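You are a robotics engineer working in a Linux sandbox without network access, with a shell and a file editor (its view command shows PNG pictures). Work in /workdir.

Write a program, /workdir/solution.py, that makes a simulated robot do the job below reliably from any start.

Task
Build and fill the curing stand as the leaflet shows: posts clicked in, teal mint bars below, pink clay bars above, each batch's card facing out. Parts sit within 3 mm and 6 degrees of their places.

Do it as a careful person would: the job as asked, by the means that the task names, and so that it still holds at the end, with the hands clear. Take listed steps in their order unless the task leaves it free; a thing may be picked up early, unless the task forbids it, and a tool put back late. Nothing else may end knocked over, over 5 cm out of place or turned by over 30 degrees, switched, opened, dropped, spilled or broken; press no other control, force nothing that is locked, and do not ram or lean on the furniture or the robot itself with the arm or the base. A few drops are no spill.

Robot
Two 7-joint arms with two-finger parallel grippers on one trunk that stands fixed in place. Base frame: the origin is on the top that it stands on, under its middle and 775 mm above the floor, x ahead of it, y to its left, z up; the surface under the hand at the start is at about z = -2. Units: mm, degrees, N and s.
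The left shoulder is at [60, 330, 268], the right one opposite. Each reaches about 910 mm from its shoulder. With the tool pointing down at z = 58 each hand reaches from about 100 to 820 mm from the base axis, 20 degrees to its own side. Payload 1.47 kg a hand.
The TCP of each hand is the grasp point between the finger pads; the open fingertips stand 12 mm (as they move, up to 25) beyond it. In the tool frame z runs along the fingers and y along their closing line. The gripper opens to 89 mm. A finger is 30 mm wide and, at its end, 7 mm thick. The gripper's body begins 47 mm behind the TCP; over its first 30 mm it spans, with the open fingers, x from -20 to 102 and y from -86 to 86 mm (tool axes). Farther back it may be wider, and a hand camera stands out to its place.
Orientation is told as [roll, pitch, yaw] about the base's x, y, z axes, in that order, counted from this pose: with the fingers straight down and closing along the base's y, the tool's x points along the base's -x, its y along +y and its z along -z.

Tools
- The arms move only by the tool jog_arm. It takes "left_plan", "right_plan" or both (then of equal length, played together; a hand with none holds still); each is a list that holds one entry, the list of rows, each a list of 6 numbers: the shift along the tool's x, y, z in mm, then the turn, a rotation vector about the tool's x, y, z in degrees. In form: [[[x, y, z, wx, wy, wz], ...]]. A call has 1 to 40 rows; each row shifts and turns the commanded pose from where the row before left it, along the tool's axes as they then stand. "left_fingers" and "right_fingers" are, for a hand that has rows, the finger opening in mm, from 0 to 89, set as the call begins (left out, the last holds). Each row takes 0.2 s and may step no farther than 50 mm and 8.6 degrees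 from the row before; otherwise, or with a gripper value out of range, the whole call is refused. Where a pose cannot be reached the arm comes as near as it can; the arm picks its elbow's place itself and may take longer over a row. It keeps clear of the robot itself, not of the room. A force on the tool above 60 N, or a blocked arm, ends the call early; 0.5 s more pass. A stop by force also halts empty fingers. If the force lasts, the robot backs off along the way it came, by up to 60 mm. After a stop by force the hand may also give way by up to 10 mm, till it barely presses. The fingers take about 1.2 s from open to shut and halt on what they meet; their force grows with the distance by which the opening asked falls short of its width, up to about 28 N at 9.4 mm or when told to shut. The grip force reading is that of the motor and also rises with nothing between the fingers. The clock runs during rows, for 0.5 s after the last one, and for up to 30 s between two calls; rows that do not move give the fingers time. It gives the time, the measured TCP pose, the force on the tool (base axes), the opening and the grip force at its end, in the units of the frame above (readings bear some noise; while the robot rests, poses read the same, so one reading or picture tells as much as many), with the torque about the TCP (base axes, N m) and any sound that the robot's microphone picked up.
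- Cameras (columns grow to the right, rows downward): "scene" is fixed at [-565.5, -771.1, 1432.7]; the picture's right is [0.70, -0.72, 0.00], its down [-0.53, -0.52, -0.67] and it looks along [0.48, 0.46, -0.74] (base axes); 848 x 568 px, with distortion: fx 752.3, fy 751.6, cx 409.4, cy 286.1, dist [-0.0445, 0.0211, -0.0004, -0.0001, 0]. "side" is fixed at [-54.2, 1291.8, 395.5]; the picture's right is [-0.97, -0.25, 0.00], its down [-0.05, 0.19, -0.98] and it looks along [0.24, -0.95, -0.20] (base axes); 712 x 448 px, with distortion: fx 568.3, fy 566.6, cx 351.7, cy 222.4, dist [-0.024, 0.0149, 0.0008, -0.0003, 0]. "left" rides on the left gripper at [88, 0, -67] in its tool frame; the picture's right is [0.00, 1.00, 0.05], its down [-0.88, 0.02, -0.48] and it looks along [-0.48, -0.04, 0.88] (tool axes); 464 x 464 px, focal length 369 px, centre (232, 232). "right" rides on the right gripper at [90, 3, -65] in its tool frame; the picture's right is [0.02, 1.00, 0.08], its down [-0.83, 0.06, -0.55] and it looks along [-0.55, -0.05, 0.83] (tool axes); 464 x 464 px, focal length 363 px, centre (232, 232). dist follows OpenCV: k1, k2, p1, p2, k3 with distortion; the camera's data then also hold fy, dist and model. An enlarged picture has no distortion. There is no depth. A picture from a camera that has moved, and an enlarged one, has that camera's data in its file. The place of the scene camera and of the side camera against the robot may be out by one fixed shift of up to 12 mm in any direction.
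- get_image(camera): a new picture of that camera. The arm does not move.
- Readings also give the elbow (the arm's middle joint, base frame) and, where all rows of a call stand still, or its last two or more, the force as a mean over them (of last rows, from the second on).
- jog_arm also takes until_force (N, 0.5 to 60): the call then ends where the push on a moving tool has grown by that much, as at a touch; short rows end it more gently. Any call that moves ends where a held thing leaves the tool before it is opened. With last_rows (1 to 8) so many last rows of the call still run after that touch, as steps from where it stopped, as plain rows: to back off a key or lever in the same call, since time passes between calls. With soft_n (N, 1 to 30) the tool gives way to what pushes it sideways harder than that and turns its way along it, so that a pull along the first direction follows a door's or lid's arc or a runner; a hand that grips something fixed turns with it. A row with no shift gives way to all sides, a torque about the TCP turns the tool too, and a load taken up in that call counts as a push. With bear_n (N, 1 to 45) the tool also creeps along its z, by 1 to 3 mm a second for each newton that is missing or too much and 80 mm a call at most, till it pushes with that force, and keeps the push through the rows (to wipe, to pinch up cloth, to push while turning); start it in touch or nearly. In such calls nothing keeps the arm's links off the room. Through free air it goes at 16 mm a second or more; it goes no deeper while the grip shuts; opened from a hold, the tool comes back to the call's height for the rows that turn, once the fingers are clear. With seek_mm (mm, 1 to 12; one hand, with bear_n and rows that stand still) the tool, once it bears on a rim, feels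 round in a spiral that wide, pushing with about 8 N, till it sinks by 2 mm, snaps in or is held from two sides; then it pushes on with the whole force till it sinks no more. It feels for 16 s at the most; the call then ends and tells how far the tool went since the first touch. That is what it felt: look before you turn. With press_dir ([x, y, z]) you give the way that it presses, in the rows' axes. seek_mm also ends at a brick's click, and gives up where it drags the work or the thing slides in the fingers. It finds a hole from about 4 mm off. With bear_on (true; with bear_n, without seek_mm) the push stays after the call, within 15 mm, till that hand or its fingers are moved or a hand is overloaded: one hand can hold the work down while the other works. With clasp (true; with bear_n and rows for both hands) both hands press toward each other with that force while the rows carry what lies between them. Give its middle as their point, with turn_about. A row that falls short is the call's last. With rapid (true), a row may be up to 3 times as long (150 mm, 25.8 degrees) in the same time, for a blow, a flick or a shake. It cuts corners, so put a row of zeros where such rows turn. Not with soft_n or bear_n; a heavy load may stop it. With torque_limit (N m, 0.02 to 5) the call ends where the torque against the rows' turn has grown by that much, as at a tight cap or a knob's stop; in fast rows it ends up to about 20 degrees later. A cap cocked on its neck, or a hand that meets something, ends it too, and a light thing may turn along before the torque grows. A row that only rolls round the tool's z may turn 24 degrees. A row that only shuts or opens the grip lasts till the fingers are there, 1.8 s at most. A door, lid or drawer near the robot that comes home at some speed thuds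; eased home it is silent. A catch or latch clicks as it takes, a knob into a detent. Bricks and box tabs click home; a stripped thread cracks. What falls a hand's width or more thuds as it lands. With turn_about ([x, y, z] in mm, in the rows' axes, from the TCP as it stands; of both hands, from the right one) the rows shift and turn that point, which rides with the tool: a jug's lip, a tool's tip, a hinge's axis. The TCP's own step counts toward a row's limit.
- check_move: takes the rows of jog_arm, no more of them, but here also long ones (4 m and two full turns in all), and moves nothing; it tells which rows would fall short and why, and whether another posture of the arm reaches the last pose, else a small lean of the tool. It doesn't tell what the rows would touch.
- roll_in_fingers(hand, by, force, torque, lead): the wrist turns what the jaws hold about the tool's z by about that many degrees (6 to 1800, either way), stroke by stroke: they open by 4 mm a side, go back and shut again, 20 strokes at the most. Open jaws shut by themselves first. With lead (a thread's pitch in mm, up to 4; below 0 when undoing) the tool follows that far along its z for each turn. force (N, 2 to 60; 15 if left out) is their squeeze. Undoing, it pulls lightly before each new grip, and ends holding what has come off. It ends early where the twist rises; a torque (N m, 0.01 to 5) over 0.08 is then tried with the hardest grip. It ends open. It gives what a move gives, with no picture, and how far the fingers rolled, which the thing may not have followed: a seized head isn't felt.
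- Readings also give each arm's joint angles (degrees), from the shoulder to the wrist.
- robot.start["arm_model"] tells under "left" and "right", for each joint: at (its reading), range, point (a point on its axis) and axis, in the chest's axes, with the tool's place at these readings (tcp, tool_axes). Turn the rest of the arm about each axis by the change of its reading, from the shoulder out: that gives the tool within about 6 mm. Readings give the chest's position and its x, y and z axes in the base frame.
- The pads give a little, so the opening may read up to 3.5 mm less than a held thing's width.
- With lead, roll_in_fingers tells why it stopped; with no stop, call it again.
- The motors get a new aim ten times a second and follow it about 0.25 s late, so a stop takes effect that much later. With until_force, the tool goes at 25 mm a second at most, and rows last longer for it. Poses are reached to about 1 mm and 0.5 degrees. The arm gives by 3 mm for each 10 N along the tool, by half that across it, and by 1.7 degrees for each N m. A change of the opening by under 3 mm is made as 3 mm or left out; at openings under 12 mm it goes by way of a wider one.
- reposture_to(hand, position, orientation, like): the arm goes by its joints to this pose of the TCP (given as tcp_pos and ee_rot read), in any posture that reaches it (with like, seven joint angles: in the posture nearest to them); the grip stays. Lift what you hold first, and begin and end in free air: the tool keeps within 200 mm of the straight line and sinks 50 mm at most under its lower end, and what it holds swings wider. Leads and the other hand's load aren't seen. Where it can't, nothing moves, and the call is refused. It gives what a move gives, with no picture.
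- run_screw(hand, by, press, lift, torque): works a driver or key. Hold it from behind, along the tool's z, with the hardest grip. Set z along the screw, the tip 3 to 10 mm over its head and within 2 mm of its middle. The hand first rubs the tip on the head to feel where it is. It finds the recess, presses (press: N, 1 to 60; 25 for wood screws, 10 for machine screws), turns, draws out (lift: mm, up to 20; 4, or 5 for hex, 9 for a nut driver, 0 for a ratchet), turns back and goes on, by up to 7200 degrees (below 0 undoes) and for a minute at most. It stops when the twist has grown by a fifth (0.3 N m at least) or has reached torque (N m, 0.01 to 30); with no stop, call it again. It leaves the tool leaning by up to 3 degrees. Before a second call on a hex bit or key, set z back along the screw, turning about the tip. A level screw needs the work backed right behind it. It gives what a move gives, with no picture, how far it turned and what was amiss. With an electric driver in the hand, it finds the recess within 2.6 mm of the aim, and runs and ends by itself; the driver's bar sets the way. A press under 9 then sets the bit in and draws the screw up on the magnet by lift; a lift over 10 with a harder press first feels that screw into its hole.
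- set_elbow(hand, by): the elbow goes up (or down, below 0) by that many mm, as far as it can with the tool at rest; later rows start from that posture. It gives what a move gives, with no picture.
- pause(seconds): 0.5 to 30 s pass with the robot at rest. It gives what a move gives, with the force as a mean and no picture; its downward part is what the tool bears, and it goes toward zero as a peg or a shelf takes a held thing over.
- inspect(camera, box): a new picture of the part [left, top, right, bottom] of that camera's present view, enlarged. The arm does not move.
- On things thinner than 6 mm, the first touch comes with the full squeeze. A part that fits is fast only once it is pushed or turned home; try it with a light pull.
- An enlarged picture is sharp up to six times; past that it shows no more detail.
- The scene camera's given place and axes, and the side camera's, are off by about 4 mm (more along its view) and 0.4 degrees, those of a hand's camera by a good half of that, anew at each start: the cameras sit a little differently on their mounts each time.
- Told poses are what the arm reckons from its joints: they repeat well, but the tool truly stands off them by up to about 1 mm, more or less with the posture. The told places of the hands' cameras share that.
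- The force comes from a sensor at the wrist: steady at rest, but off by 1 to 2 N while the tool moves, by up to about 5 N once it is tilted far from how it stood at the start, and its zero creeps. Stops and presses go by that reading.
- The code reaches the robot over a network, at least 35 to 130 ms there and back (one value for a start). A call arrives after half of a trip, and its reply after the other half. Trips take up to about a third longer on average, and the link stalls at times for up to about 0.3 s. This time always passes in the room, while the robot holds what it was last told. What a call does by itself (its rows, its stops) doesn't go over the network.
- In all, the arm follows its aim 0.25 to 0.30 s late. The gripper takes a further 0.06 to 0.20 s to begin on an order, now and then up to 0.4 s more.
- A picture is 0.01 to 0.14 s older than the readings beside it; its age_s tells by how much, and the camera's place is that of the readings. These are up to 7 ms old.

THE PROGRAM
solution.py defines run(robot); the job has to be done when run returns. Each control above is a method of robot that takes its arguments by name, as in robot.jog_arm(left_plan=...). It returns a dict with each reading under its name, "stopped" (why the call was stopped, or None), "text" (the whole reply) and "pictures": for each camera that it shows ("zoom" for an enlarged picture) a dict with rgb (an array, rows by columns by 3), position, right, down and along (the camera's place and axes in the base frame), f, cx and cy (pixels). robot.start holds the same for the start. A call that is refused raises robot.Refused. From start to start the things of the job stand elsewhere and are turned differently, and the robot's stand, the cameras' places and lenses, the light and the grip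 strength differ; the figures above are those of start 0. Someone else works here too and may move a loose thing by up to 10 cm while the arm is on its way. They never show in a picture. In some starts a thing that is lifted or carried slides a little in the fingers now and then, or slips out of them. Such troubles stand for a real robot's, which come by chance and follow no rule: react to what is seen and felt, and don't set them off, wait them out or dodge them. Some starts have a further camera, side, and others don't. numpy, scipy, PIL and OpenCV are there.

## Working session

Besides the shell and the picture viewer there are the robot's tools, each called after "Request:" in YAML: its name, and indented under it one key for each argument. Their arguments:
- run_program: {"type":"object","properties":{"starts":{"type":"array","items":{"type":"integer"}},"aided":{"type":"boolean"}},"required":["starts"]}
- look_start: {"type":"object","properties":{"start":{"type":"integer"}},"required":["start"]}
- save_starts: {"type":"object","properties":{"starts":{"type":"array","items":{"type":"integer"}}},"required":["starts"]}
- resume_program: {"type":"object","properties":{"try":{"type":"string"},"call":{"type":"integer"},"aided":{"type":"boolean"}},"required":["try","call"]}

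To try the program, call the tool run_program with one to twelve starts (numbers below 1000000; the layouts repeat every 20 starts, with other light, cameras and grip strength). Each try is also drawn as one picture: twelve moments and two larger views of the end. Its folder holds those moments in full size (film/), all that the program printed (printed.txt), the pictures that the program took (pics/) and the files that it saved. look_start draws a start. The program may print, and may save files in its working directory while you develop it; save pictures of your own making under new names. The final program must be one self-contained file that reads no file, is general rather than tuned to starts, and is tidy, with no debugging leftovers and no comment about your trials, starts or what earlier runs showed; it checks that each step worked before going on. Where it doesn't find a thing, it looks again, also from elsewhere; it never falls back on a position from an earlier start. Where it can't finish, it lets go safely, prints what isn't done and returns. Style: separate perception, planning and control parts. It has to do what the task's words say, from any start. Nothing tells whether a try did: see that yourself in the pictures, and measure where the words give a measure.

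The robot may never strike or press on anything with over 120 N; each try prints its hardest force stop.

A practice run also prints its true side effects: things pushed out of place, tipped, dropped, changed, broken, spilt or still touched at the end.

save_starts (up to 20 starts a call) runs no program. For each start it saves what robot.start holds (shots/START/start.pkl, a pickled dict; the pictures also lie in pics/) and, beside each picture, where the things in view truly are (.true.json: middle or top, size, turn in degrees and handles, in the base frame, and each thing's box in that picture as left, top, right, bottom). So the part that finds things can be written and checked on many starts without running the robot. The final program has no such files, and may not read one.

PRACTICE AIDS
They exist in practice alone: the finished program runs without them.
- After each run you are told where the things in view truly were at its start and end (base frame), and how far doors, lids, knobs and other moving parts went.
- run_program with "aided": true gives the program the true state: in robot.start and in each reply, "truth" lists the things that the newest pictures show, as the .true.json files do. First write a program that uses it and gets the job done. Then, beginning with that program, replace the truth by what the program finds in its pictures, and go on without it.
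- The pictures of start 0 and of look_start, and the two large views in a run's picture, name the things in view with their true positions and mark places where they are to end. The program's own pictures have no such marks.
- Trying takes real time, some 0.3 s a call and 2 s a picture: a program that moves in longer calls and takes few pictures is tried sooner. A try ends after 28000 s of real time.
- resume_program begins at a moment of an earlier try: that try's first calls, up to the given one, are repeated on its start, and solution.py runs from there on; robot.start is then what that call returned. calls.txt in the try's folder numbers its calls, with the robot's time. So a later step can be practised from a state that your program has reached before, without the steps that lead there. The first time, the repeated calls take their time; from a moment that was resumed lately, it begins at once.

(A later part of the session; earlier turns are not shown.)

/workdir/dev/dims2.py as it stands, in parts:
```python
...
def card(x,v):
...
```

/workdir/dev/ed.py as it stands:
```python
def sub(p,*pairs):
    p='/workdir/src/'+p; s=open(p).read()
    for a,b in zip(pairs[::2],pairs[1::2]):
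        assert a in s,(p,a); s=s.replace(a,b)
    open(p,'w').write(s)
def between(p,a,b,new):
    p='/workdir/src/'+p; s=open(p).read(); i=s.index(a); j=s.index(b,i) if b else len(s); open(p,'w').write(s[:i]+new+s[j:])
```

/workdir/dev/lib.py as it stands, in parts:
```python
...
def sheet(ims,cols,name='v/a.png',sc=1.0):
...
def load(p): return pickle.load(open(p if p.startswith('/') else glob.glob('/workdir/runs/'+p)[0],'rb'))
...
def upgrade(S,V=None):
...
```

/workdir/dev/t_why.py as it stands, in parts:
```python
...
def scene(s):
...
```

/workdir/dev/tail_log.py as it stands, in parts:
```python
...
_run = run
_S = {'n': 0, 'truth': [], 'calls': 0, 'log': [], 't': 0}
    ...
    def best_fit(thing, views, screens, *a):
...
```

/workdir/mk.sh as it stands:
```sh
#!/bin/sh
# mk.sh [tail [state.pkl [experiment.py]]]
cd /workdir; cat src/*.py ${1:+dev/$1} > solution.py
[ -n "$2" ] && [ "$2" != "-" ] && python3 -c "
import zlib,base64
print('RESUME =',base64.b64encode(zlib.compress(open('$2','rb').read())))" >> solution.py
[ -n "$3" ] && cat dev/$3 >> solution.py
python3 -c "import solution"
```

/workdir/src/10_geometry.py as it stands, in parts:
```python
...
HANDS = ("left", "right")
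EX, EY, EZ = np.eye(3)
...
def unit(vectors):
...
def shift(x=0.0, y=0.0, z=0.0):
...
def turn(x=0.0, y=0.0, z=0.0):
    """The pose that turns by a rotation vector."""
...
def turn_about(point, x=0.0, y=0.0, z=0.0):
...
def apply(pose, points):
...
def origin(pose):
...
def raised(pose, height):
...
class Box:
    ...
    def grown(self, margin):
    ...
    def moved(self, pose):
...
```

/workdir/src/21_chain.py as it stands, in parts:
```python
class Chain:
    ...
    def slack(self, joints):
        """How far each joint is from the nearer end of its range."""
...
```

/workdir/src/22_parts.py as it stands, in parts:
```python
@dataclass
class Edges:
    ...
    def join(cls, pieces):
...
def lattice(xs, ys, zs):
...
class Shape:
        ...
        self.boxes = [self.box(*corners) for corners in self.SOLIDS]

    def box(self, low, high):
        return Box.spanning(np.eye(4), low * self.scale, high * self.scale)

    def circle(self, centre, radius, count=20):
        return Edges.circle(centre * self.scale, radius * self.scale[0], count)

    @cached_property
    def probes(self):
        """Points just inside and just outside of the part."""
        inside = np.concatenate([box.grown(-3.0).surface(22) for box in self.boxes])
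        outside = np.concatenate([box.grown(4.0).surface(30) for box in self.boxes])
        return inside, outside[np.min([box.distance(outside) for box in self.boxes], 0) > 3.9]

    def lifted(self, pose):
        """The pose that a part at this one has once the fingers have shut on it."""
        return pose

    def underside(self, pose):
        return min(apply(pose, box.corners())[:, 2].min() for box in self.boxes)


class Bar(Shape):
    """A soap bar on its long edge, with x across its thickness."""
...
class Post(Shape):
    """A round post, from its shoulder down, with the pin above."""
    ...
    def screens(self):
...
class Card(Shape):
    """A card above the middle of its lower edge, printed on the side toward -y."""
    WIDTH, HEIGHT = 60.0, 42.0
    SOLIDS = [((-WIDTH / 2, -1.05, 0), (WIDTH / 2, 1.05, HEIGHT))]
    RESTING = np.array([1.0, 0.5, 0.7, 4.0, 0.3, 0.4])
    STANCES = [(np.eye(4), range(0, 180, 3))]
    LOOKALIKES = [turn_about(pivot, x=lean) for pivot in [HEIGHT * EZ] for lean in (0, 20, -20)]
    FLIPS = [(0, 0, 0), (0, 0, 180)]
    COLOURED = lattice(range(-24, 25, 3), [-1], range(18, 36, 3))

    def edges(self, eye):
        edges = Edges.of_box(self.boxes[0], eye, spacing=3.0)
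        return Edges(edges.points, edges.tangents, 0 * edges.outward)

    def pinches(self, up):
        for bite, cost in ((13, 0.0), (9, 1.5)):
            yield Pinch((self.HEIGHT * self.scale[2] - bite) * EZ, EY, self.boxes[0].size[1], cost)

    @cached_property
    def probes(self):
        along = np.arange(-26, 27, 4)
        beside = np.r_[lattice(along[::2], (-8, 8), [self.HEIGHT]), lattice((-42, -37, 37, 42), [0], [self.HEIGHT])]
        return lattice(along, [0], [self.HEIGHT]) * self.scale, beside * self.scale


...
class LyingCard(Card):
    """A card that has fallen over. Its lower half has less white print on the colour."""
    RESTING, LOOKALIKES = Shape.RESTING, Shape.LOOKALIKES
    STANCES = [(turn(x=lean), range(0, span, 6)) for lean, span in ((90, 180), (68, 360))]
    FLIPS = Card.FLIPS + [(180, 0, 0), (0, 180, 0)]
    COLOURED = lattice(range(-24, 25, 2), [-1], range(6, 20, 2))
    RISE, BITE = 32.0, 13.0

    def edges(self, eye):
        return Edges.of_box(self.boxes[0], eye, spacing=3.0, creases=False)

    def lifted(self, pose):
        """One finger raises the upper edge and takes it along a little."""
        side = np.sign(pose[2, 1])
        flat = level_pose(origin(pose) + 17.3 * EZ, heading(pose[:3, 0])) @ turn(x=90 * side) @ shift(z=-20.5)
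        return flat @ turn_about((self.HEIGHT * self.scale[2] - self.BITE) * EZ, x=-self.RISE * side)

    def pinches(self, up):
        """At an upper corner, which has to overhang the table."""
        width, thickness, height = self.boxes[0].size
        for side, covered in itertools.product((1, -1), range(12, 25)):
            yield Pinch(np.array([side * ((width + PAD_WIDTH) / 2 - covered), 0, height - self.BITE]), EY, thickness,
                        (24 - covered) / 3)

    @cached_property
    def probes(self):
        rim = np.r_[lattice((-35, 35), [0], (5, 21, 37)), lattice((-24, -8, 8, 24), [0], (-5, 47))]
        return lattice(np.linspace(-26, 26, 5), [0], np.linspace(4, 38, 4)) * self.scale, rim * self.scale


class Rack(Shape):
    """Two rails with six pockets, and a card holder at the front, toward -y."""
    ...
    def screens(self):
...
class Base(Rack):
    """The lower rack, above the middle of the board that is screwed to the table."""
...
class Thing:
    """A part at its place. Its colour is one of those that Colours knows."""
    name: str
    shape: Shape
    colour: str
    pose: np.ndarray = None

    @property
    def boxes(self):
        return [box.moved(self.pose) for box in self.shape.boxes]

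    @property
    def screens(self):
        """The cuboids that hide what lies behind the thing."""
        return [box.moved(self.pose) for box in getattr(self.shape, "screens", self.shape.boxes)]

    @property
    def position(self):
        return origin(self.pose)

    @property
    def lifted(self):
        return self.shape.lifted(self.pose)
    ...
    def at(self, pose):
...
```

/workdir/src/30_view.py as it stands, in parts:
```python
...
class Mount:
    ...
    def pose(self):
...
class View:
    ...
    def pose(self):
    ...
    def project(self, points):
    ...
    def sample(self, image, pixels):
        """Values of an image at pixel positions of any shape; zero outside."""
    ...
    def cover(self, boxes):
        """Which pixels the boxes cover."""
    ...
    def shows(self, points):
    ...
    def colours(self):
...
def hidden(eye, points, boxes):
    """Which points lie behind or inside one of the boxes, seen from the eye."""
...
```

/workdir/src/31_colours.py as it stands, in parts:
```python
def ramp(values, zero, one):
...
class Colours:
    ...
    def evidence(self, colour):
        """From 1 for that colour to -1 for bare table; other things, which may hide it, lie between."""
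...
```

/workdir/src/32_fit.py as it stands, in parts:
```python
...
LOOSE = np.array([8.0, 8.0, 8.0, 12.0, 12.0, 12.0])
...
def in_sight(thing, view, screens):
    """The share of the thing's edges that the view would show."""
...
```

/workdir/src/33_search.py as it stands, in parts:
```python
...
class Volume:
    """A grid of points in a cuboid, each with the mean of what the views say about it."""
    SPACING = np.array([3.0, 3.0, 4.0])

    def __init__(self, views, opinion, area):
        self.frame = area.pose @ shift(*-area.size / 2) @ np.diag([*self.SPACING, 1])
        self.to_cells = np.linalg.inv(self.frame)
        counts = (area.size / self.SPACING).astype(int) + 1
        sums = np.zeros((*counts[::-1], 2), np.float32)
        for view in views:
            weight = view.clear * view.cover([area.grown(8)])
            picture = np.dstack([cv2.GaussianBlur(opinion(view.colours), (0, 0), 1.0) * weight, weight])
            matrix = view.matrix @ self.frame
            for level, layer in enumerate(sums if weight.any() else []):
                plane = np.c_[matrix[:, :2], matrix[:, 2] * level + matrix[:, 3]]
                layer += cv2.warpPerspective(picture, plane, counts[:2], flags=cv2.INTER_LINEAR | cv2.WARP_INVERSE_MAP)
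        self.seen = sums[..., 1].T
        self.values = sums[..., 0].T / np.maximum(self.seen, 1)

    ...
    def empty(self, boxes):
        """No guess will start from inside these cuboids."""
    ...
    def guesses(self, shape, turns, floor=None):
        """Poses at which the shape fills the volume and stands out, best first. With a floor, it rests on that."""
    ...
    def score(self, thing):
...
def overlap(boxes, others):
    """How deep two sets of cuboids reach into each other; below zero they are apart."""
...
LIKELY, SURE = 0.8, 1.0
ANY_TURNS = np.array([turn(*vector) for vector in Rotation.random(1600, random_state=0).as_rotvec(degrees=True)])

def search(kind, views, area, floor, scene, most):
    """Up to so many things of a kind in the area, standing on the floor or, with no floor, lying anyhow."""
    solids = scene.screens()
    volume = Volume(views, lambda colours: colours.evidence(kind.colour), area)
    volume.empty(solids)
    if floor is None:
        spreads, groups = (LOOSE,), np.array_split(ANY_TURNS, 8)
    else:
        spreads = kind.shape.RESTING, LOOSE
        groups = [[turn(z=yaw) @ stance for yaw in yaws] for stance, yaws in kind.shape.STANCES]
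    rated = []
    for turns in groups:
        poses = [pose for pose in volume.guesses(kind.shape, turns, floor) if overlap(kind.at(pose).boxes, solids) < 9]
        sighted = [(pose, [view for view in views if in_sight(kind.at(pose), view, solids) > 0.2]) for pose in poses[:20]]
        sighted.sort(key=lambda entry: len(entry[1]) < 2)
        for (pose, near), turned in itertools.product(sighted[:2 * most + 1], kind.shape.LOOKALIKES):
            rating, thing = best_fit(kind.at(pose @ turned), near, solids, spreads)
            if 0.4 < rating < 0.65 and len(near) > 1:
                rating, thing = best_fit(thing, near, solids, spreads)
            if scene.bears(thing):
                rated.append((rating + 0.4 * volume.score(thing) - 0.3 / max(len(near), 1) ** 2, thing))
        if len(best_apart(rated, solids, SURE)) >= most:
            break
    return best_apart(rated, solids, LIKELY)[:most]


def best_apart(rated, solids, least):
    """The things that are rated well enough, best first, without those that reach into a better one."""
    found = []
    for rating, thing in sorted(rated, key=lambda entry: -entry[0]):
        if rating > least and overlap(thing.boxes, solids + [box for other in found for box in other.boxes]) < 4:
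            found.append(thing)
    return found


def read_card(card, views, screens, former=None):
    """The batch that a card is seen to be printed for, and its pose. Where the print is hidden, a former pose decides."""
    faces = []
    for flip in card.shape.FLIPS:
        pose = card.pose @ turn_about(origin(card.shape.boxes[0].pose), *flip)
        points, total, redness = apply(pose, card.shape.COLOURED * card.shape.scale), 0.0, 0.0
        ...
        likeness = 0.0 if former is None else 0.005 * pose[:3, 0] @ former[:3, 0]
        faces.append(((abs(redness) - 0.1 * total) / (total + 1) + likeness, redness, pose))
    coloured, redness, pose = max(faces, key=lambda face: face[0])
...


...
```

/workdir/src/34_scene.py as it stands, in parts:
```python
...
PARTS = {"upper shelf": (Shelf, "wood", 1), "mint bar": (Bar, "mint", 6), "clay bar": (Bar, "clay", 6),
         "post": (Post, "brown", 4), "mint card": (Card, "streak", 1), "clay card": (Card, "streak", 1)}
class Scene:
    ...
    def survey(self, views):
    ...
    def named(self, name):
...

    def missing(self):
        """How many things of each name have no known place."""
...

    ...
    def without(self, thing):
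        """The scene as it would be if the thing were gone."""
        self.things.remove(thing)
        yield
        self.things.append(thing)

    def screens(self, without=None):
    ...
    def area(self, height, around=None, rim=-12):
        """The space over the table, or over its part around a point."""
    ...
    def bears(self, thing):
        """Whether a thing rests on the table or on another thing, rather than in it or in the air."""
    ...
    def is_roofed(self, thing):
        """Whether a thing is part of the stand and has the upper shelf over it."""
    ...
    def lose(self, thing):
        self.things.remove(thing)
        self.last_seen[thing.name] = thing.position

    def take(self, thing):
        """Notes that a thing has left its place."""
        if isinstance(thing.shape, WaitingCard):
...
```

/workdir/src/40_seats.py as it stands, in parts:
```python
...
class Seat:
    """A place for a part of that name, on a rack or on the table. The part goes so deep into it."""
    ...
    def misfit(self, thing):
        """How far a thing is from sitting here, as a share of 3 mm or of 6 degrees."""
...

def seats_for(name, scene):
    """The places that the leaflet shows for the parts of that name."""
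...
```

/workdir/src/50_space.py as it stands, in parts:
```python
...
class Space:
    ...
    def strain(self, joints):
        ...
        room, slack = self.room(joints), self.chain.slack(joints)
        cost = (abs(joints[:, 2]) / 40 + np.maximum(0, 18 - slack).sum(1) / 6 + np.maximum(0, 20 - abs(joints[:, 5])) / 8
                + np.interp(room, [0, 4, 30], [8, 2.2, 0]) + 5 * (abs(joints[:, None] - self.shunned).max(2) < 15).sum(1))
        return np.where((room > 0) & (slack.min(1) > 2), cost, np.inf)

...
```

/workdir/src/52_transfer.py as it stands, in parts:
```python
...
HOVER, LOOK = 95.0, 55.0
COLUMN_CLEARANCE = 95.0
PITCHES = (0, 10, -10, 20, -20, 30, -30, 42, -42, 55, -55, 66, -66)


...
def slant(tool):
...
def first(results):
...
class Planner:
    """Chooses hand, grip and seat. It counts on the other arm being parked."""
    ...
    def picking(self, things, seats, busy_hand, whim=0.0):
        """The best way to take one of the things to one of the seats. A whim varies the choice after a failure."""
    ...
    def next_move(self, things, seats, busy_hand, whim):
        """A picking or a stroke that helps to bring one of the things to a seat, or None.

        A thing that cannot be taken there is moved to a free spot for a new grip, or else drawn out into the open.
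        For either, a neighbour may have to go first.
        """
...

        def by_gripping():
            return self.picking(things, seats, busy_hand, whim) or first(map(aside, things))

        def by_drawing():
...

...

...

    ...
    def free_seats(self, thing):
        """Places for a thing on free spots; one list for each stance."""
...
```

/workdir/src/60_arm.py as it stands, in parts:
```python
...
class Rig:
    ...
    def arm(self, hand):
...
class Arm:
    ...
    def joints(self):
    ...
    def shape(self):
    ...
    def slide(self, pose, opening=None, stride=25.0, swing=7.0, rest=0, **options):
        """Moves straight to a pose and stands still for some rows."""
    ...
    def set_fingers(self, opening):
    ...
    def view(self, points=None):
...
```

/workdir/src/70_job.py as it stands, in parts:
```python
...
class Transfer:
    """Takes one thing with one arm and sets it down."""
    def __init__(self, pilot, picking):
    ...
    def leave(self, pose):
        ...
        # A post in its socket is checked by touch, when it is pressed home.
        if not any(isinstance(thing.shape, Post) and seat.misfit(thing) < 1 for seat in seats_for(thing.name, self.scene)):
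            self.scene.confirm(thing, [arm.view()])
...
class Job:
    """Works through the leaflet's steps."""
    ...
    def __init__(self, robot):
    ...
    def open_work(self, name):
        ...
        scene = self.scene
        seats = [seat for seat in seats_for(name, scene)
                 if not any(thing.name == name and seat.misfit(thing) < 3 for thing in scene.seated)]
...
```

View /workdir/v/a.png

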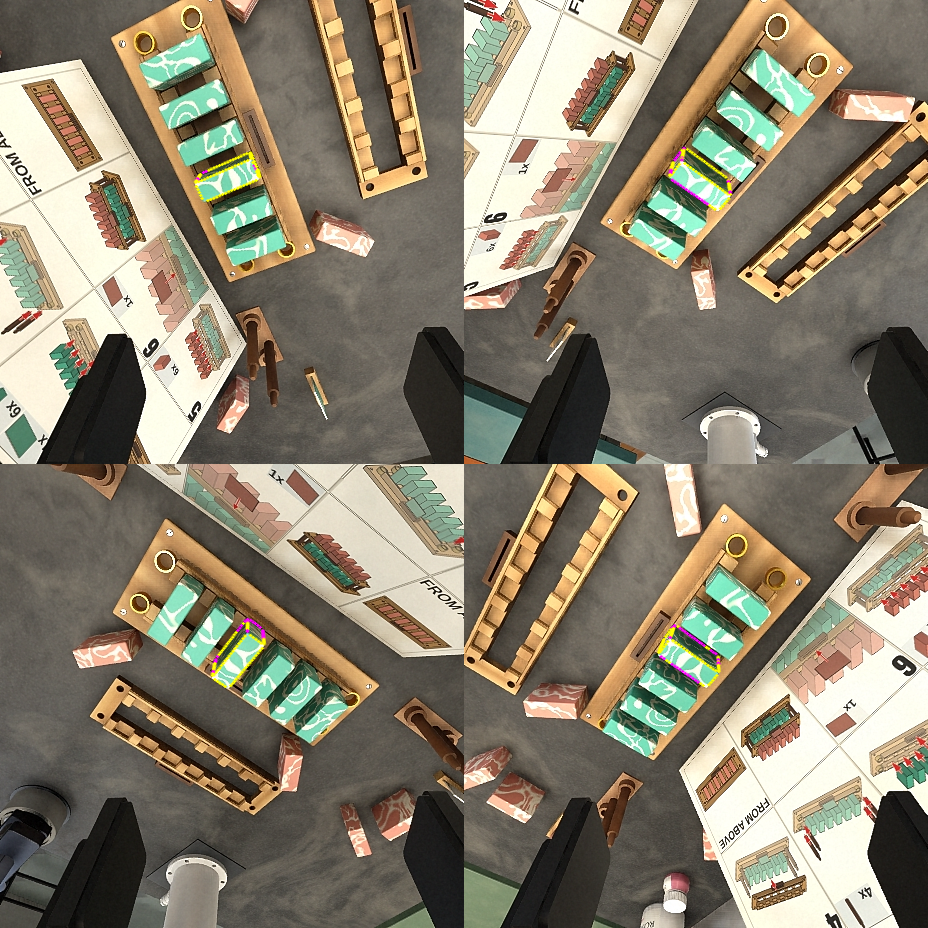

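```bash
cd /workdir && grep -n "\.colours\|\.clear\|\.smooth" src/*.py; cat dev/t_surveys.py; ls runs/*/s[0-9]*.pkl | cut -d/ -f2 | cut -c1-3 | uniq -c
```

```text
src/30_view.py:105:        return self.sample(self.clear, self.project(points)) > 0.99
src/30_view.py:113:        return Colours(self.rgb, self.clear)
src/32_fit.py:38:        values = self.view.sample(self.view.smooth, lines)
src/32_fit.py:45:            inside = self.view.sample(getattr(self.view.colours, colour), lines[self.outline])
src/32_fit.py:171:    return np.mean([view.sample(view.colours.evidence(thing.colour) * view.clear, view.project(points)) for view in views])
src/33_search.py:15:            weight = view.clear * view.cover([area.grown(8)])
src/33_search.py:16:            picture = np.dstack([cv2.GaussianBlur(opinion(view.colours), (0, 0), 1.0) * weight, weight])
src/33_search.py:123:            redness += weights @ view.sample(view.colours.red, view.project(points))
exec(open('/workdir/dev/lib.py').read())
fs={int(f.split("start")[1].split("/")[0]):f for f in sorted(glob.glob("/workdir/runs/%s*/survey.pkl"%(sys.argv[2] if len(sys.argv)>2 else "")))}
part=int(sys.argv[1])
for i,(s,f) in enumerate(sorted(fs.items())):
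    if i%2!=part: continue
    try: S,V,a=load(f)
    except Exception as e: print(s,'load',e); continue
    upgrade(S); S.last_held={}; t0=time.time(); S.find_missing(V); m=S.missing(); S.find_missing(V,tumbled=True)
    print(s,f[14:28],m,S.missing(),'%.0fs'%(time.time()-t0), 'min support %.2f'%min(support(t,V,S.screens(t)) for t in S.things),flush=True)
     45 014
     80 016
     34 018
      2 019
     42 020
     25 024
      1 026
      1 027
      1 028
     11 031
     45 034
     13 036
     22 037
     56 038
      3 039
     39 040
```

```bash
cd /workdir && sed -i 's/S,V,a=load(f)$/S,V,a=load(f); upgrade(S)/' dev/t_remove.py; export OMP_NUM_THREADS=1 OPENBLAS_NUM_THREADS=1; python3 -m cProfile -s tottime dev/t_mem.py 2>&1 | sed -n 12,32p | cut -c1-150; (timeout 500 python3 dev/t_remove.py 0 bar,post,card,shelf & timeout 500 python3 dev/t_remove.py 1 bar,post,card,shelf; wait)
```

```text
find_clutter 253 208
{} 47.123247797
         24273541 function calls (24256048 primitive calls) in 43.604 seconds

   Ordered by: internal time

   ncalls  tottime  percall  cumtime  percall filename:lineno(function)
     4220    4.675    0.001    4.675    0.001 {warpPerspective}
   415903    4.441    0.000    4.441    0.000 {method 'reduce' of 'numpy.ufunc' objects}
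   155209    2.104    0.000    6.953    0.000 numeric.py:1556(cross)
    11217    2.010    0.000   15.188    0.001 22_parts.py:30(of_box)
   942914    1.755    0.000    2.740    0.000 numeric.py:1420(normalize_axis_tuple)
   149804    1.363    0.000    1.468    0.000 10_geometry.py:63(apply)
   386006    1.313    0.000    2.894    0.000 _linalg.py:2623(norm)
   471014    1.215    0.000    4.468    0.000 numeric.py:1482(moveaxis)
     5092    1.203    0.000    2.714    0.001 33_search.py:24(at)
    99894    1.166    0.000    4.337    0.000 22_parts.py:13(line)
      295    1.116    0.004    3.986    0.014 31_colours.py:8(__init__)
     5050    0.931    0.000    1.740    0.000 30_view.py:126(hidden)
   199788    0.912    0.000    1.582    0.000 _shape_base_impl.py:1211(tile)
   272425    0.823    0.000    2.388    0.000 10_geometry.py:11(unit)
bar 0.4/15s -1.0/13s 0.4/7s 0.3/2s -1.0/13s -1.0/11s -1.0/9s -1.0/10s 0.4/4s -1.0/11s -1.0/9s -1.0/6s -1.0/8s 0.2/8s
post -1.0/4s 0.3/1s 0.2/2s 2.0/2s 0.2/1s 0.8/3s 0.1/1s
card 30.0/12s 30.0/6s 29.8/8s 29.8/5s 30.0/7s 30.0/6s 30.0/9s 29.6/6s 1.0/8s 30.0/7s -1.0/29s 29.8/5s 30.0/9s 29.9/12s
shelf -1.0/1s -1.0/2s -1.0/3s -1.0/3s -1.0/4s -1.0/4s -1.0/4s
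bar -1.0/14s -1.0/11s -1.0/8s 0.2/3s 0.4/7s -1.0/8s 0.2/9s -1.0/9s -1.0/10s -1.0/10s -1.0/9s -1.0/8s -1.0/11s -1.0/7s -1.0/10s -1.0/9s
post 123.4/2s 0.3/1s 0.2/2s 0.2/1s 0.1/2s 0.2/2s 0.3/3s 0.2/2s
card 0.6/10s 30.0/7s 0.6/6s 29.9/7s 30.0/9s 30.0/8s 30.0/10s 30.0/5s 0.4/12s 29.9/6s 30.0/6s -1.0/19s 30.0/5s 1.0/8s 30.0/6s 29.9/6s
shelf -1.0/2s -1.0/2s -1.0/3s -1.0/3s -1.0/3s -1.0/2s -1.0/4s -1.0/3s
```

```bash
cd /workdir && cp -r src src_bak6 && python3 - <<'E'
exec(open('/workdir/dev/ed.py').read())
import os
s=open('src/40_seats.py').read()
seat=s[s.index('@dataclass'):s.index('def seats_for')]
os.remove('src/40_seats.py')
open('src/22_parts.py','a').write(seat)
sub('34_scene.py','''    def missing(self):''','''    def seats(self, name):
        """The places that the leaflet shows for the parts of that name."""
        racks = self.named("upper shelf") if name.startswith("clay") else [self.base]
        points, depth = {Bar: (lattice(Rack.POCKETS, [0], [Rack.POCKET_FLOOR + Bar.HEIGHT / 2]), Rack.POCKET_DEPTH),
                         Card: (lattice([0], [Rack.SLOT_LINE], [Rack.SLOT_FLOOR]), Rack.SLOT_MOUTH - Rack.SLOT_FLOOR),
                         Post: (Rack.CORNERS + Post.LENGTH * EZ, Base.SOCKET_DEPTH),
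                         Shelf: (lattice([0], [0], [Post.LENGTH]), Post.PIN_LENGTH)}[PARTS[name][0]]
        return [Seat(name, rack.pose @ shift(*point * self.scale), rack, depth * self.scale[2])
                for rack in racks for point in points]

    def missing(self):''')
sub('70_job.py','seats_for(thing.name, self.scene)','self.scene.seats(thing.name)','seats_for(name, scene)','scene.seats(name)')
sub('33_search.py','''    """A grid of points in a cuboid, each with the mean of what the views say about it."""''',
'''    """A grid of points in a cuboid, each with the mean of what the views say about it.

    Where a view shows one of the known cuboids, it counts less.
    """''','def __init__(self, views, opinion, area):','def __init__(self, views, opinion, area, known=()):',
'''view.clear * view.cover([area.grown(8)])
''','''view.clear * view.cover([area.grown(8)]) / (1 + 5 * view.cover(known))
''',
'''    volume = Volume(views, lambda colours: colours.evidence(kind.colour), area)
    volume.empty(solids)
    if floor is None:
        spreads, groups = (LOOSE,), np.array_split(ANY_TURNS, 8)
    else:
        spreads = kind.shape.RESTING, LOOSE
''','''    alike = [box for thing in [scene.base] + scene.things if thing.colour == kind.colour for box in thing.boxes]
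    volume = Volume(views, lambda colours: colours.evidence(kind.colour), area, alike)
    volume.empty(solids)
    if floor is None:
        spreads, groups = (LOOSE,), np.array_split(ANY_TURNS, 8)
    else:
        spreads = kind.shape.RESTING, LOOSE
''')
E
grep -n "seats_for" src/*.py dev/tail_log.py dev/x_slips.py; cat > dev/t_rm2.py <<'E'
exec(open('/workdir/dev/lib.py').read())
import copy,collections
rng=np.random.default_rng(1); res=collections.defaultdict(list)
for i,f in enumerate(sorted(glob.glob('/workdir/runs/040*/s[0-9]*.pkl'))):
    S,V,a=load(f); upgrade(S)
    if S.missing() or a is None: continue
    for kind in ('bar','post','shelf','card'):
        c=[t for t in S.seated if kind in t.name and not S.is_roofed(t)]
        if not c: continue
        t=c[rng.integers(len(c))]; S2=copy.copy(S); S2.things=[x for x in S.things if x is not t]
        alike=[b for x in [S.base]+S2.things if x.colour==t.colour for b in x.boxes]
        sc=[Volume(V,lambda c:c.evidence(t.colour),S.area(260,a),k).score(t) for k in ((),alike)]
        r,tt=best_fit(t,V,S2.screens(),(LOOSE,))
        e=''
        if kind=='card': b,p=read_card(tt,V,S2.screens(),S.last_held[t.name]); e=' %s %s %.0f'%(t.name,b,p[:3,0]@t.pose[:3,0])
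        res[kind].append('(%.2f %.2f r%.2f%s)'%(*sc,r,e))
for k in res: print(k,*res[k])
E
python3 dev/t_rm2.py
```

```text
bar (0.69 0.71 r0.78) (0.49 0.49 r0.76) (0.70 0.74 r0.78) (0.46 0.43 r0.79) (0.63 0.65 r0.68) (0.61 0.64 r0.75) (0.69 0.70 r0.75) (0.54 0.57 r0.68) (0.68 0.70 r0.81) (0.57 0.57 r0.77) (0.70 0.72 r0.80) (0.74 0.76 r0.91) (0.78 0.82 r0.93) (0.55 0.58 r0.88)
post (0.96 0.96 r0.83) (0.99 0.99 r0.84) (0.98 0.98 r0.79) (0.86 0.86 r0.70) (0.90 0.90 r0.84) (0.98 0.98 r0.87) (0.96 0.96 r0.86)
card (0.83 0.83 r0.86 mint card mint 1) (1.14 1.15 r0.87 clay card clay -1) (1.16 1.16 r0.82 mint card mint -1) (1.09 1.09 r0.86 clay card clay -1) (1.03 1.03 r0.79 mint card None 1) (1.16 1.16 r0.77 clay card clay -1) (1.17 1.17 r0.78 mint card None 1) (0.91 0.91 r0.83 clay card clay -1) (1.15 1.15 r0.85 mint card mint 1) (1.13 1.13 r0.86 clay card clay -1) (0.98 0.98 r0.85 mint card mint -1) (1.03 1.03 r0.81 clay card clay -1) (1.10 1.10 r0.85 mint card None 1) (1.05 1.06 r0.92 clay card clay -1)
shelf (0.28 0.16 r0.64) (0.36 0.30 r0.62) (0.25 0.14 r0.63) (0.22 0.12 r0.65) (0.38 0.25 r0.66) (0.18 0.12 r0.69) (0.21 0.13 r0.67)
```

```bash
cd /workdir && cat > dev/t_rc.py <<'E'
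exec(open('/workdir/dev/lib.py').read())
ims=[]
def faces(card,views,screens):
    out=[];reds=[v.colours().red.copy() for v in views]
    for flip in card.shape.FLIPS:
        pose = card.pose @ turn_about(origin(card.shape.boxes[0].pose), *flip)
        points, total, redness = apply(pose, card.shape.COLOURED * card.shape.scale), 0.0, 0.0
        for view,red in zip(views,reds):
            facing = max(unit(origin(pose) - view.eye) @ pose[:3, 1] - 0.15, 0)
            weights = facing * view.shows(points) * ~hidden(view.eye, points, screens)
            redness += weights @ view.sample(red, view.project(points)); total += weights.sum()
        out.append('%5.2f x%4.0f'%(redness/(total+1e-6),total))
    return ' | '.join(out)
for i,f in enumerate(sorted(glob.glob('/workdir/runs/040*/s[0-9]*.pkl'))):
    S,V,a=load(f); upgrade(S)
    if S.missing() or a is None: continue
    t=[t for t in S.seated if 'card' in t.name and not S.is_roofed(t)][0]
    print(t.name,faces(t,V,S.screens(t)),'   ',faces(t,V,[b.grown(2.5) for b in S.screens(t)]))
    if len(ims)<8:
      for v in V:
        c=v.project(t.middle).astype(int); im=cv2.getRectSubPix(v.rgb,(90,90),tuple(map(float,c))); ims.append(im)
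sheet(ims,4,sc=3)
for f in sorted(glob.glob('/workdir/runs/040*/survey.pkl'))[:7]:
    st=sorted(glob.glob(os.path.dirname(f)+'/state*'))
    if st:
        _,V,_=load(f); S=load(st[0])['scene']
        for t in S.things:
            if 'card' in t.name: print('W',t.name,faces(t,V,S.screens(t)))
E
python3 dev/t_rc.py
```

```text
mint card -0.39 x   7 | -0.17 x  17     -0.39 x   7 | -0.13 x  12
clay card  0.27 x   6 |  0.37 x  22      0.27 x   6 |  0.35 x   6
mint card -0.43 x   6 | -0.14 x  18     -0.43 x   6 | -0.09 x  11
clay card  0.30 x  15 |  0.37 x  16      0.30 x  15 |  0.36 x  12
mint card  0.00 x   0 | -0.08 x  20      0.00 x   0 |  0.01 x  13
clay card  0.28 x   2 |  0.44 x  21      0.28 x   2 |  0.44 x   7
mint card  0.00 x   0 | -0.09 x  21      0.00 x   0 | -0.01 x   8
clay card  0.27 x  12 |  0.37 x  23      0.27 x  12 |  0.40 x  12
mint card -0.43 x   6 | -0.07 x  16     -0.43 x   6 | -0.05 x   9
clay card  0.32 x   8 |  0.40 x  20      0.32 x   8 |  0.41 x  10
mint card  0.00 x   0 | -0.16 x  12      0.00 x   0 | -0.07 x   8
clay card  0.28 x   5 |  0.44 x  13      0.28 x   5 |  0.41 x   2
mint card  0.00 x   0 | -0.11 x  27      0.00 x   0 | -0.06 x  11
clay card  0.22 x   6 |  0.38 x  25      0.22 x   6 |  0.38 x  11
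W clay card  0.36 x  45 |  0.02 x  16
W mint card -0.43 x  36 |  0.15 x  16
W clay card  0.33 x   0 |  0.04 x  14
W mint card -0.31 x  95 | -0.00 x  15
W clay card  0.37 x  67 |  0.09 x  15
W mint card -0.36 x  64 |  0.06 x  13
W clay card  0.31 x 101 |  0.04 x  12
W mint card -0.27 x  97 |  0.06 x  14
W clay card  0.34 x  27 |  0.07 x  16
W mint card -0.32 x  74 |  0.05 x  14
W mint card -0.37 x  33 |  0.06 x  16
W clay card  0.31 x  38 |  0.00 x   0
```

View /workdir/v/a.png

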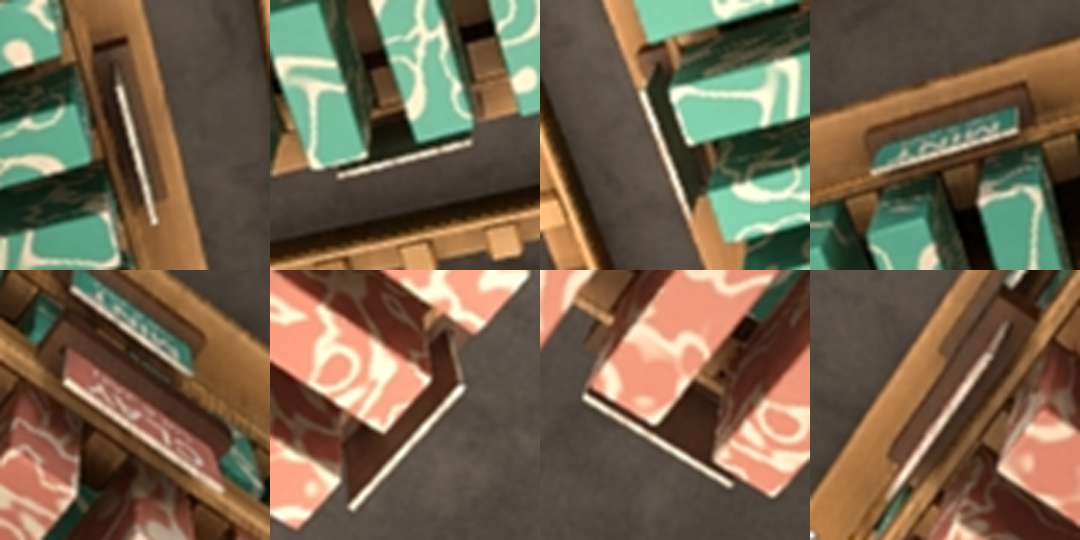

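```bash
cd /workdir && python3 - <<'E'
s=open('dev/t_rc.py').read()
s=s.replace("reds=[v.colours().red.copy() for v in views]","reds=[np.dstack([c.red,c.light]) for c in (v.colours() for v in views)]")
s=s.replace("'%5.2f x%4.0f'%(redness/(total+1e-6),total)","'%5.2f L%5.2f x%4.0f'%(*(redness/(total+1e-6)),total)").replace(",'   ',faces(t,V,[b.grown(2.5) for b in S.screens(t)])","").replace("040*/survey.pkl'))[:7]","0[34][078]*/survey.pkl'))[-26:]")
s=s.replace("print('W',t.name,faces(t,V,S.screens(t)))","print('W',t.name[:4],faces(t,V,S.screens(t)),end='     ')\n        print()")
open('dev/t_rc.py','w').write(s)
E
python3 dev/t_rc.py
```

```text
mint card -0.39 L 0.57 x   7 | -0.17 L-0.60 x  17
clay card  0.27 L 0.54 x   6 |  0.37 L-0.48 x  22
mint card -0.43 L 0.44 x   6 | -0.14 L-0.59 x  18
clay card  0.30 L 0.54 x  15 |  0.37 L-0.59 x  16
mint card  0.00 L 0.00 x   0 | -0.08 L-0.52 x  20
clay card  0.28 L 0.41 x   2 |  0.44 L-0.52 x  21
mint card  0.00 L 0.00 x   0 | -0.09 L-0.56 x  21
clay card  0.27 L 0.39 x  12 |  0.37 L-0.33 x  23
mint card -0.43 L 0.34 x   6 | -0.07 L-0.66 x  16
clay card  0.32 L 0.36 x   8 |  0.40 L-0.50 x  20
mint card  0.00 L 0.00 x   0 | -0.16 L-0.71 x  12
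clay card  0.28 L 0.36 x   5 |  0.44 L-0.65 x  13
mint card  0.00 L 0.00 x   0 | -0.11 L-0.57 x  27
clay card  0.22 L 0.34 x   6 |  0.38 L-0.50 x  25
W mint -0.38 L 0.31 x  77 |  0.04 L 0.08 x  19     W clay  0.36 L 0.23 x  75 |  0.02 L-0.08 x  15     
W clay  0.30 L 0.54 x 102 |  0.03 L 0.08 x  15     W mint -0.34 L 0.33 x  42 |  0.05 L 0.19 x  32     
W clay  0.35 L 0.26 x  53 |  0.10 L-0.10 x  16     W mint -0.36 L 0.42 x  49 |  0.04 L 0.08 x  12     
W clay  0.34 L 0.32 x  77 |  0.08 L 0.02 x  15     W mint -0.45 L 0.37 x  70 |  0.03 L 0.12 x  18     
W clay  0.30 L 0.53 x  82 | -0.01 L 0.19 x  21     W mint -0.45 L 0.58 x  32 | -0.02 L 0.27 x  17     
W clay  0.31 L 0.45 x  43 |  0.06 L 0.08 x  15     W mint -0.30 L 0.39 x  73 |  0.02 L 0.12 x  18     
W clay  0.27 L 0.40 x 114 |  0.04 L 0.01 x  18     W mint -0.34 L 0.46 x 100 |  0.05 L 0.06 x  15     
W mint -0.46 L 0.49 x  86 | -0.00 L 0.00 x  18     
W mint -0.36 L 0.29 x  35 |  0.04 L 0.21 x  29     W clay  0.31 L 0.36 x  59 |  0.09 L-0.12 x  18     
W mint -0.29 L 0.38 x 123 |  0.08 L 0.05 x  16     W clay  0.25 L 0.44 x  36 |  0.05 L 0.06 x  13     
W mint -0.33 L 0.01 x  86 |  0.01 L 0.30 x  21     W clay  0.29 L 0.49 x  93 |  0.00 L 0.25 x  16     
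W clay  0.32 L 0.38 x  64 |  0.03 L 0.10 x  15     W mint -0.33 L 0.44 x  74 |  0.02 L 0.07 x  17     
W clay  0.30 L 0.37 x  49 |  0.00 L 0.00 x   0     W mint -0.37 L 0.26 x  60 |  0.06 L 0.03 x  10     
W clay  0.28 L 0.36 x 125 |  0.05 L-0.03 x  12     W mint -0.33 L 0.14 x  60 |  0.08 L 0.03 x  21     
W clay  0.35 L 0.35 x  63 |  0.03 L 0.06 x  17     W mint -0.29 L 0.46 x  59 |  0.04 L 0.09 x  18     
W clay  0.36 L 0.47 x  45 |  0.02 L 0.14 x  16     W mint -0.43 L 0.35 x  36 |  0.15 L 0.01 x  16     
W clay  0.33 L 0.42 x   0 |  0.04 L 0.14 x  14     W mint -0.31 L 0.61 x  95 | -0.00 L 0.01 x  15     
W clay  0.37 L 0.40 x  67 |  0.09 L-0.00 x  15     W mint -0.36 L 0.36 x  64 |  0.06 L 0.04 x  13     
W clay  0.31 L 0.37 x 101 |  0.04 L 0.02 x  12     W mint -0.27 L 0.14 x  97 |  0.06 L 0.10 x  14     
W clay  0.34 L 0.28 x  27 |  0.07 L-0.12 x  16     W mint -0.32 L 0.36 x  74 |  0.05 L-0.05 x  14     
W mint -0.37 L 0.39 x  33 |  0.06 L 0.21 x  16     W clay  0.31 L 0.44 x  38 |  0.00 L 0.00 x   0     
W clay  0.25 L 0.53 x 111 |  0.04 L 0.06 x   9     W mint -0.33 L 0.55 x 102 |  0.05 L 0.11 x  15     
W mint -0.31 L 0.11 x  34 |  0.03 L 0.11 x  12     W clay  0.23 L 0.43 x  56 |  0.00 L 0.00 x   0     
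W mint -0.37 L 0.22 x  84 |  0.06 L 0.11 x  10     W clay  0.31 L 0.33 x  26 |  0.04 L 0.07 x  14     
```

```bash
cd /workdir && cp src_bak6/33_search.py src/ && python3 - <<'E'
exec(open('/workdir/dev/ed.py').read())
sub('31_colours.py','''    @cached_property
    def card(self):''','''    @cached_property
    def redness(self):
        """Below zero for green. Deep shade takes on the colour of what is near, so it counts as grey."""
        return self.red * ramp(self.light, -0.35, -0.05)

    @cached_property
    def card(self):''')
sub('33_search.py','view.colours().red.copy()','view.colours().redness','(abs(redness) - 0.1 * total)','(abs(redness) - card.shape.PALEST * total)')
sub('22_parts.py','''    COLOURED = lattice(range(-24, 25, 3), [-1], range(18, 36, 3))''','''    COLOURED, PALEST = lattice(range(-24, 25, 3), [-1], range(18, 36, 3)), 0.15''',
'''    COLOURED = lattice(range(-24, 25, 2), [-1], range(6, 20, 2))''','''    COLOURED, PALEST = lattice(range(-24, 25, 2), [-1], range(6, 20, 2)), 0.1''')
between('33_search.py','def search(','def best_apart','''def search(kind, views, area, floor, scene, most):
    """Up to so many things of a kind in the area: standing on the floor or, with no floor, in a seat or lying anyhow."""
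    solids = scene.screens()
    volume = Volume(views, lambda colours: colours.evidence(kind.colour), area)
    volume.empty(solids)
    if floor is None:
        spreads, groups, seats = (LOOSE,), np.array_split(ANY_TURNS, 8), scene.seats(kind.name)
    else:
        spreads, seats = (kind.shape.RESTING, LOOSE), []
        groups = [[turn(z=yaw) @ stance for yaw in yaws] for stance, yaws in kind.shape.STANCES]
    rated = []
    for poses in itertools.chain([[seat.pose for seat in seats]], (volume.guesses(kind.shape, turns, floor) for turns in groups)):
        poses = [pose for pose in poses if overlap(kind.at(pose).boxes, solids) < 9]
        sighted = [(pose, [view for view in views if in_sight(kind.at(pose), view, solids) > 0.2]) for pose in poses[:20]]
        sighted.sort(key=lambda entry: (len(entry[1]) < 2, -volume.score(kind.at(entry[0]))))
        for (pose, near), turned in itertools.product(sighted[:2 * most + 1], kind.shape.LOOKALIKES):
            rating, thing = best_fit(kind.at(pose @ turned), near, solids, spreads)
            if 0.4 < rating < 0.65 and len(near) > 1:
                rating, thing = best_fit(thing, near, solids, spreads)
            if scene.bears(thing):
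                rated.append((rating + 0.4 * volume.score(thing) - 0.3 / max(len(near), 1) ** 2, thing))
        if len(best_apart(rated, solids, SURE)) >= most:
            break
    return best_apart(rated, solids, LIKELY)[:most]


''')
sub('34_scene.py','''        self.last_seen[thing.name] = thing.position
''','''        self.last_seen[thing.name] = thing.position
        if thing.name in self.last_held:
            self.last_held[thing.name] = thing.pose
''')
E
cat > dev/x_over.py <<'E'
def experiment(robot):
    rng = np.random.default_rng(int(abs(robot.start['left_tcp_pos'][0]) * 10 + abs(robot.start['pictures']['scene']['position'][0]) * 100))
    carry = Transfer.carry; count = {}
    ODDS = globals().get('ODDS', dict(card=0.0, post=0.3, bar=0.35, shelf=0.6))
    def dropping(T, reach):
        ok = carry(T, reach); arm = T.arm; kind = T.thing.name.split()[-1]
        if ok and np.linalg.norm((origin(reach.tool) - T.scene.base.position)[:2]) < 190 and count.get(T.thing.name, 0) < 1 + (kind == 'bar') and rng.random() < ODDS[kind]:
            count[T.thing.name] = count.get(T.thing.name, 0) + 1
            far = rng.choice([0, 8, 25]); off = np.r_[rng.normal(size=2) * far, rng.uniform(-15, 30) if far == 0 else 40]
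            arm.slide(raised(arm.aim, off[2])); arm.slide(shift(*off[:2]) @ arm.aim)
            print('X DROP', T.thing.name, off, _S['calls'])
            arm.load = []
            arm.slide(arm.aim, opening=T.width + 8, rest=2); arm.slide(raised(arm.aim, 60)); arm.set_fingers(0)
            raise Slip
        return ok
    Transfer.carry = dropping
    Job.MOST_TROUBLES = 4
    _run(robot)
E
python3 - <<'E'
exec(open('/workdir/dev/lib.py').read())
S,V,a=load(sorted(glob.glob('/workdir/runs/040_start200/s[0-9]*.pkl'))[-1])
for t in S.seated: print(t.name, '%.1f'%overlap(t.boxes,S.screens(t)),end='; ')
E
```

```text
mint bar -1.0; mint bar 0.1; mint bar -0.0; mint bar 0.2; mint bar -0.3; mint bar -0.4; mint card 0.2; post 12.5; post 12.6; post 12.6; post 12.5; upper shelf 12.6; clay bar -0.3; clay bar -0.2; clay bar 0.2; clay bar -0.6; clay bar 0.5; clay bar 0.0; clay card -0.1; 
```

```bash
cd /workdir && python3 - <<'E'
exec(open('/workdir/dev/ed.py').read())
sub('22_parts.py','''    @cached_property
    def probes(self):
        """Points just inside''','''    @property
    def cores(self):
        """The cuboids that no other part reaches into."""
        return self.boxes

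    @cached_property
    def probes(self):
        """Points just inside''','''    @cached_property
    def probes(self):
        inside = np.r_[lattice(np.linspace(-132''','''    @property
    def cores(self):
        return self.rails

    @cached_property
    def probes(self):
        inside = np.r_[lattice(np.linspace(-132''','''    @property
    def screens(self):
        """The cuboids that hide''','''    @property
    def cores(self):
        return [box.moved(self.pose) for box in self.shape.cores]

    @property
    def screens(self):
        """The cuboids that hide''','''    pose: np.ndarray = None
''','''    pose: np.ndarray = None
    times_taken: int = 0
''')
sub('33_search.py','overlap(kind.at(pose).boxes, solids)','overlap(kind.at(pose).cores, solids)','overlap(thing.boxes, solids +','overlap(thing.cores, solids +')
sub('34_scene.py','''        self.things.remove(thing)


''','''        thing.times_taken += 1
        self.things.remove(thing)


''')
sub('52_transfer.py','''        A thing that cannot be taken there is moved to a free spot for a new grip, or else drawn out into the open.
''','''        A thing that cannot well be taken there is moved to a free spot for a new grip, or else drawn out into the open.
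''','''            return self.picking(things, seats, busy_hand, whim) or first(map(aside, things))
''','''            direct = self.picking(things, seats, busy_hand, whim)
            if not direct:
                return first(map(aside, things))
            toll = DETOUR_TOLL * (1 + direct.thing.times_taken ** 2)
            detour = direct.cost > AWKWARD and self.picking([direct.thing], first(self.free_seats(direct.thing)), busy_hand, whim)
            return detour if detour and detour.cost + toll < direct.cost else direct
''','''COLUMN_CLEARANCE = 95.0
''','''COLUMN_CLEARANCE = 95.0
AWKWARD, DETOUR_TOLL = 15.0, 4.0
''')
E
tail -8 src/34_scene.py; cat runs/03[78]*/printed.txt runs/040*/printed.txt | grep ^TAKE | sed -E 's/TAKE ([a-z]+ )?(bar|card|post|shelf) .*cost ([0-9.]+).*/\2 \3/' | awk '{b=int($2/3)*3; if(b>27)b=27; h[$1" "b]++} END{for(k in h)print k,h[k]}' | sort -k1,1 -k2,2n | tr '\n' ';'
```

```text
        if isinstance(thing.shape, WaitingCard):
            self.fixtures += [box.moved(thing.pose) for box in thing.shape.block_walls]
        shape, thing.colour, _ = PARTS[thing.name]
        thing.shape, self.last_held[thing.name] = shape(self.scale), thing.pose
        thing.times_taken += 1
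        self.things.remove(thing)


bar 0 216;bar 3 49;bar 6 22;bar 9 14;bar 12 5;bar 15 2;bar 24 2;bar 27 9;card 3 43;card 6 3;card 9 1;card 15 4;post 0 101;post 3 2;post 9 2;post 12 1;shelf 0 25;shelf 3 4;
```

```bash
cd /workdir && python3 - <<'E'
exec(open('/workdir/dev/ed.py').read())
sub('52_transfer.py','''            toll = DETOUR_TOLL * (1 + direct.thing.times_taken ** 2)
            detour = direct.cost > AWKWARD and self.picking([direct.thing], first(self.free_seats(direct.thing)), busy_hand, whim)
            return detour if detour and detour.cost + toll < direct.cost else direct
''','''            thing = direct.thing
            detour = direct.cost > AWKWARD and self.picking([thing], next(self.free_seats(thing), []), busy_hand, whim)
            return detour if detour and detour.cost + DETOUR_TOLL * (1 + thing.times_taken ** 2) < direct.cost else direct
''')
sub('50_space.py','''        cost = (abs(joints[:, 2]) / 40''','''        failures = (abs(joints[:, None] - self.shunned).max(2) < 15).sum(1)
        cost = (abs(joints[:, 2]) / 40''','''5 * (abs(joints[:, None] - self.shunned).max(2) < 15).sum(1))''','''5 * failures)''',
'(slack.min(1) > 2), cost','(slack.min(1) > 2) & (failures < 6), cost')
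E
python3 - <<'E'
exec(open('/workdir/dev/lib.py').read())
for n in (191,217):
    st=load('040_start214/state%04d.pkl'%n); S=st['scene']; P=Planner(S,CHAINS,{h:[] for h in HANDS})
    seats=[s for s in S.seats('mint bar') if not any(s.misfit(t)<3 for t in S.seated)]; T=[t for t in S.named('mint bar') if t not in S.seated]
    t0=time.time(); m=P.next_move(T,seats,'right',0); print(n,m.hand,m.cost,m.width,slant(m.reach.tool),len(m.seats),time.time()-t0)
    for fs in P.free_seats(T[0]):
        m=P.picking(T,fs,'right'); print('   ',m and (m.hand,m.cost,m.width,slant(m.reach.tool)))
E
export OMP_NUM_THREADS=1 OPENBLAS_NUM_THREADS=1; (timeout 520 python3 dev/t_remove.py 0 bar,post,card,shelf & timeout 520 python3 dev/t_remove.py 1 bar,post,card,shelf; wait)
```

```text
191 left 17.35394936228383 69.13571639374662 55.00000900592054 48 3.4141125679016113
    ('left', np.float64(17.35394936228383), np.float64(69.13571639374662), 55.00000900592054)
    ('right', np.float64(14.306561914610164), np.float64(54.007420778339124), 20.00143248141821)
    ('left', np.float64(2.3816391028612722), np.float64(54.007420778339124), 0.24443395450327382)
217 right 9.958779726068347 24.691327283480938 42.000003049263924 48 3.667090892791748
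    ('right', np.float64(9.958779726068347), np.float64(24.691327283480938), 42.000003049263924)
    ('right', np.float64(0.07235315214359236), np.float64(24.691327283480938), 0.01773750574206057)
    ('right', np.float64(10.400144406566682), np.float64(54.007420778339124), 30.000063779444634)
bar 0.1/2s 0.2/9s 0.4/9s 0.3/2s 0.4/2s 0.5/10s 0.2/9s 0.3/2s 0.4/2s 0.2/2s 0.5/8s 0.2/2s 0.2/2s 0.2/2s 0.3/2s 0.2/10s
post 0.2/1s 0.2/1s 0.2/2s 0.2/1s 0.1/1s 0.2/1s 0.3/2s 0.1/2s
card 0.6/9s 0.4/7s 0.6/8s 1.2/7s -1.0/11s 0.2/9s -1.0/33s 0.2/5s 0.4/10s 0.9/6s 0.3/6s -1.0/19s 0.4/5s 1.0/8s 0.4/7s 0.4/7s
shelf -1.0/3s -1.0/3s -1.0/4s -1.0/4s -1.0/4s -1.0/3s -1.0/5s -1.0/4s
bar 0.4/15s 0.1/13s 0.4/10s 0.3/2s 0.2/14s 0.7/10s 0.3/2s 0.3/8s 0.4/2s 0.3/12s 0.5/9s 0.2/6s 0.7/8s 0.1/2s
post 0.5/1s 0.2/1s 0.2/1s 0.1/1s 0.2/1s 0.5/1s 0.1/1s
card -1.0/17s 0.3/7s -1.0/10s -1.0/16s 0.9/7s 0.9/6s 1.3/9s 29.8/29s 1.0/8s 0.4/7s -1.0/30s 0.3/5s -1.0/30s -1.0/13s
shelf -1.0/3s -1.0/3s -1.0/4s -1.0/4s -1.0/5s -1.0/5s -1.0/5s
```

```bash
cd /workdir && ./mk.sh tail_log.py - x_over.py
```

```text
(no output)
```

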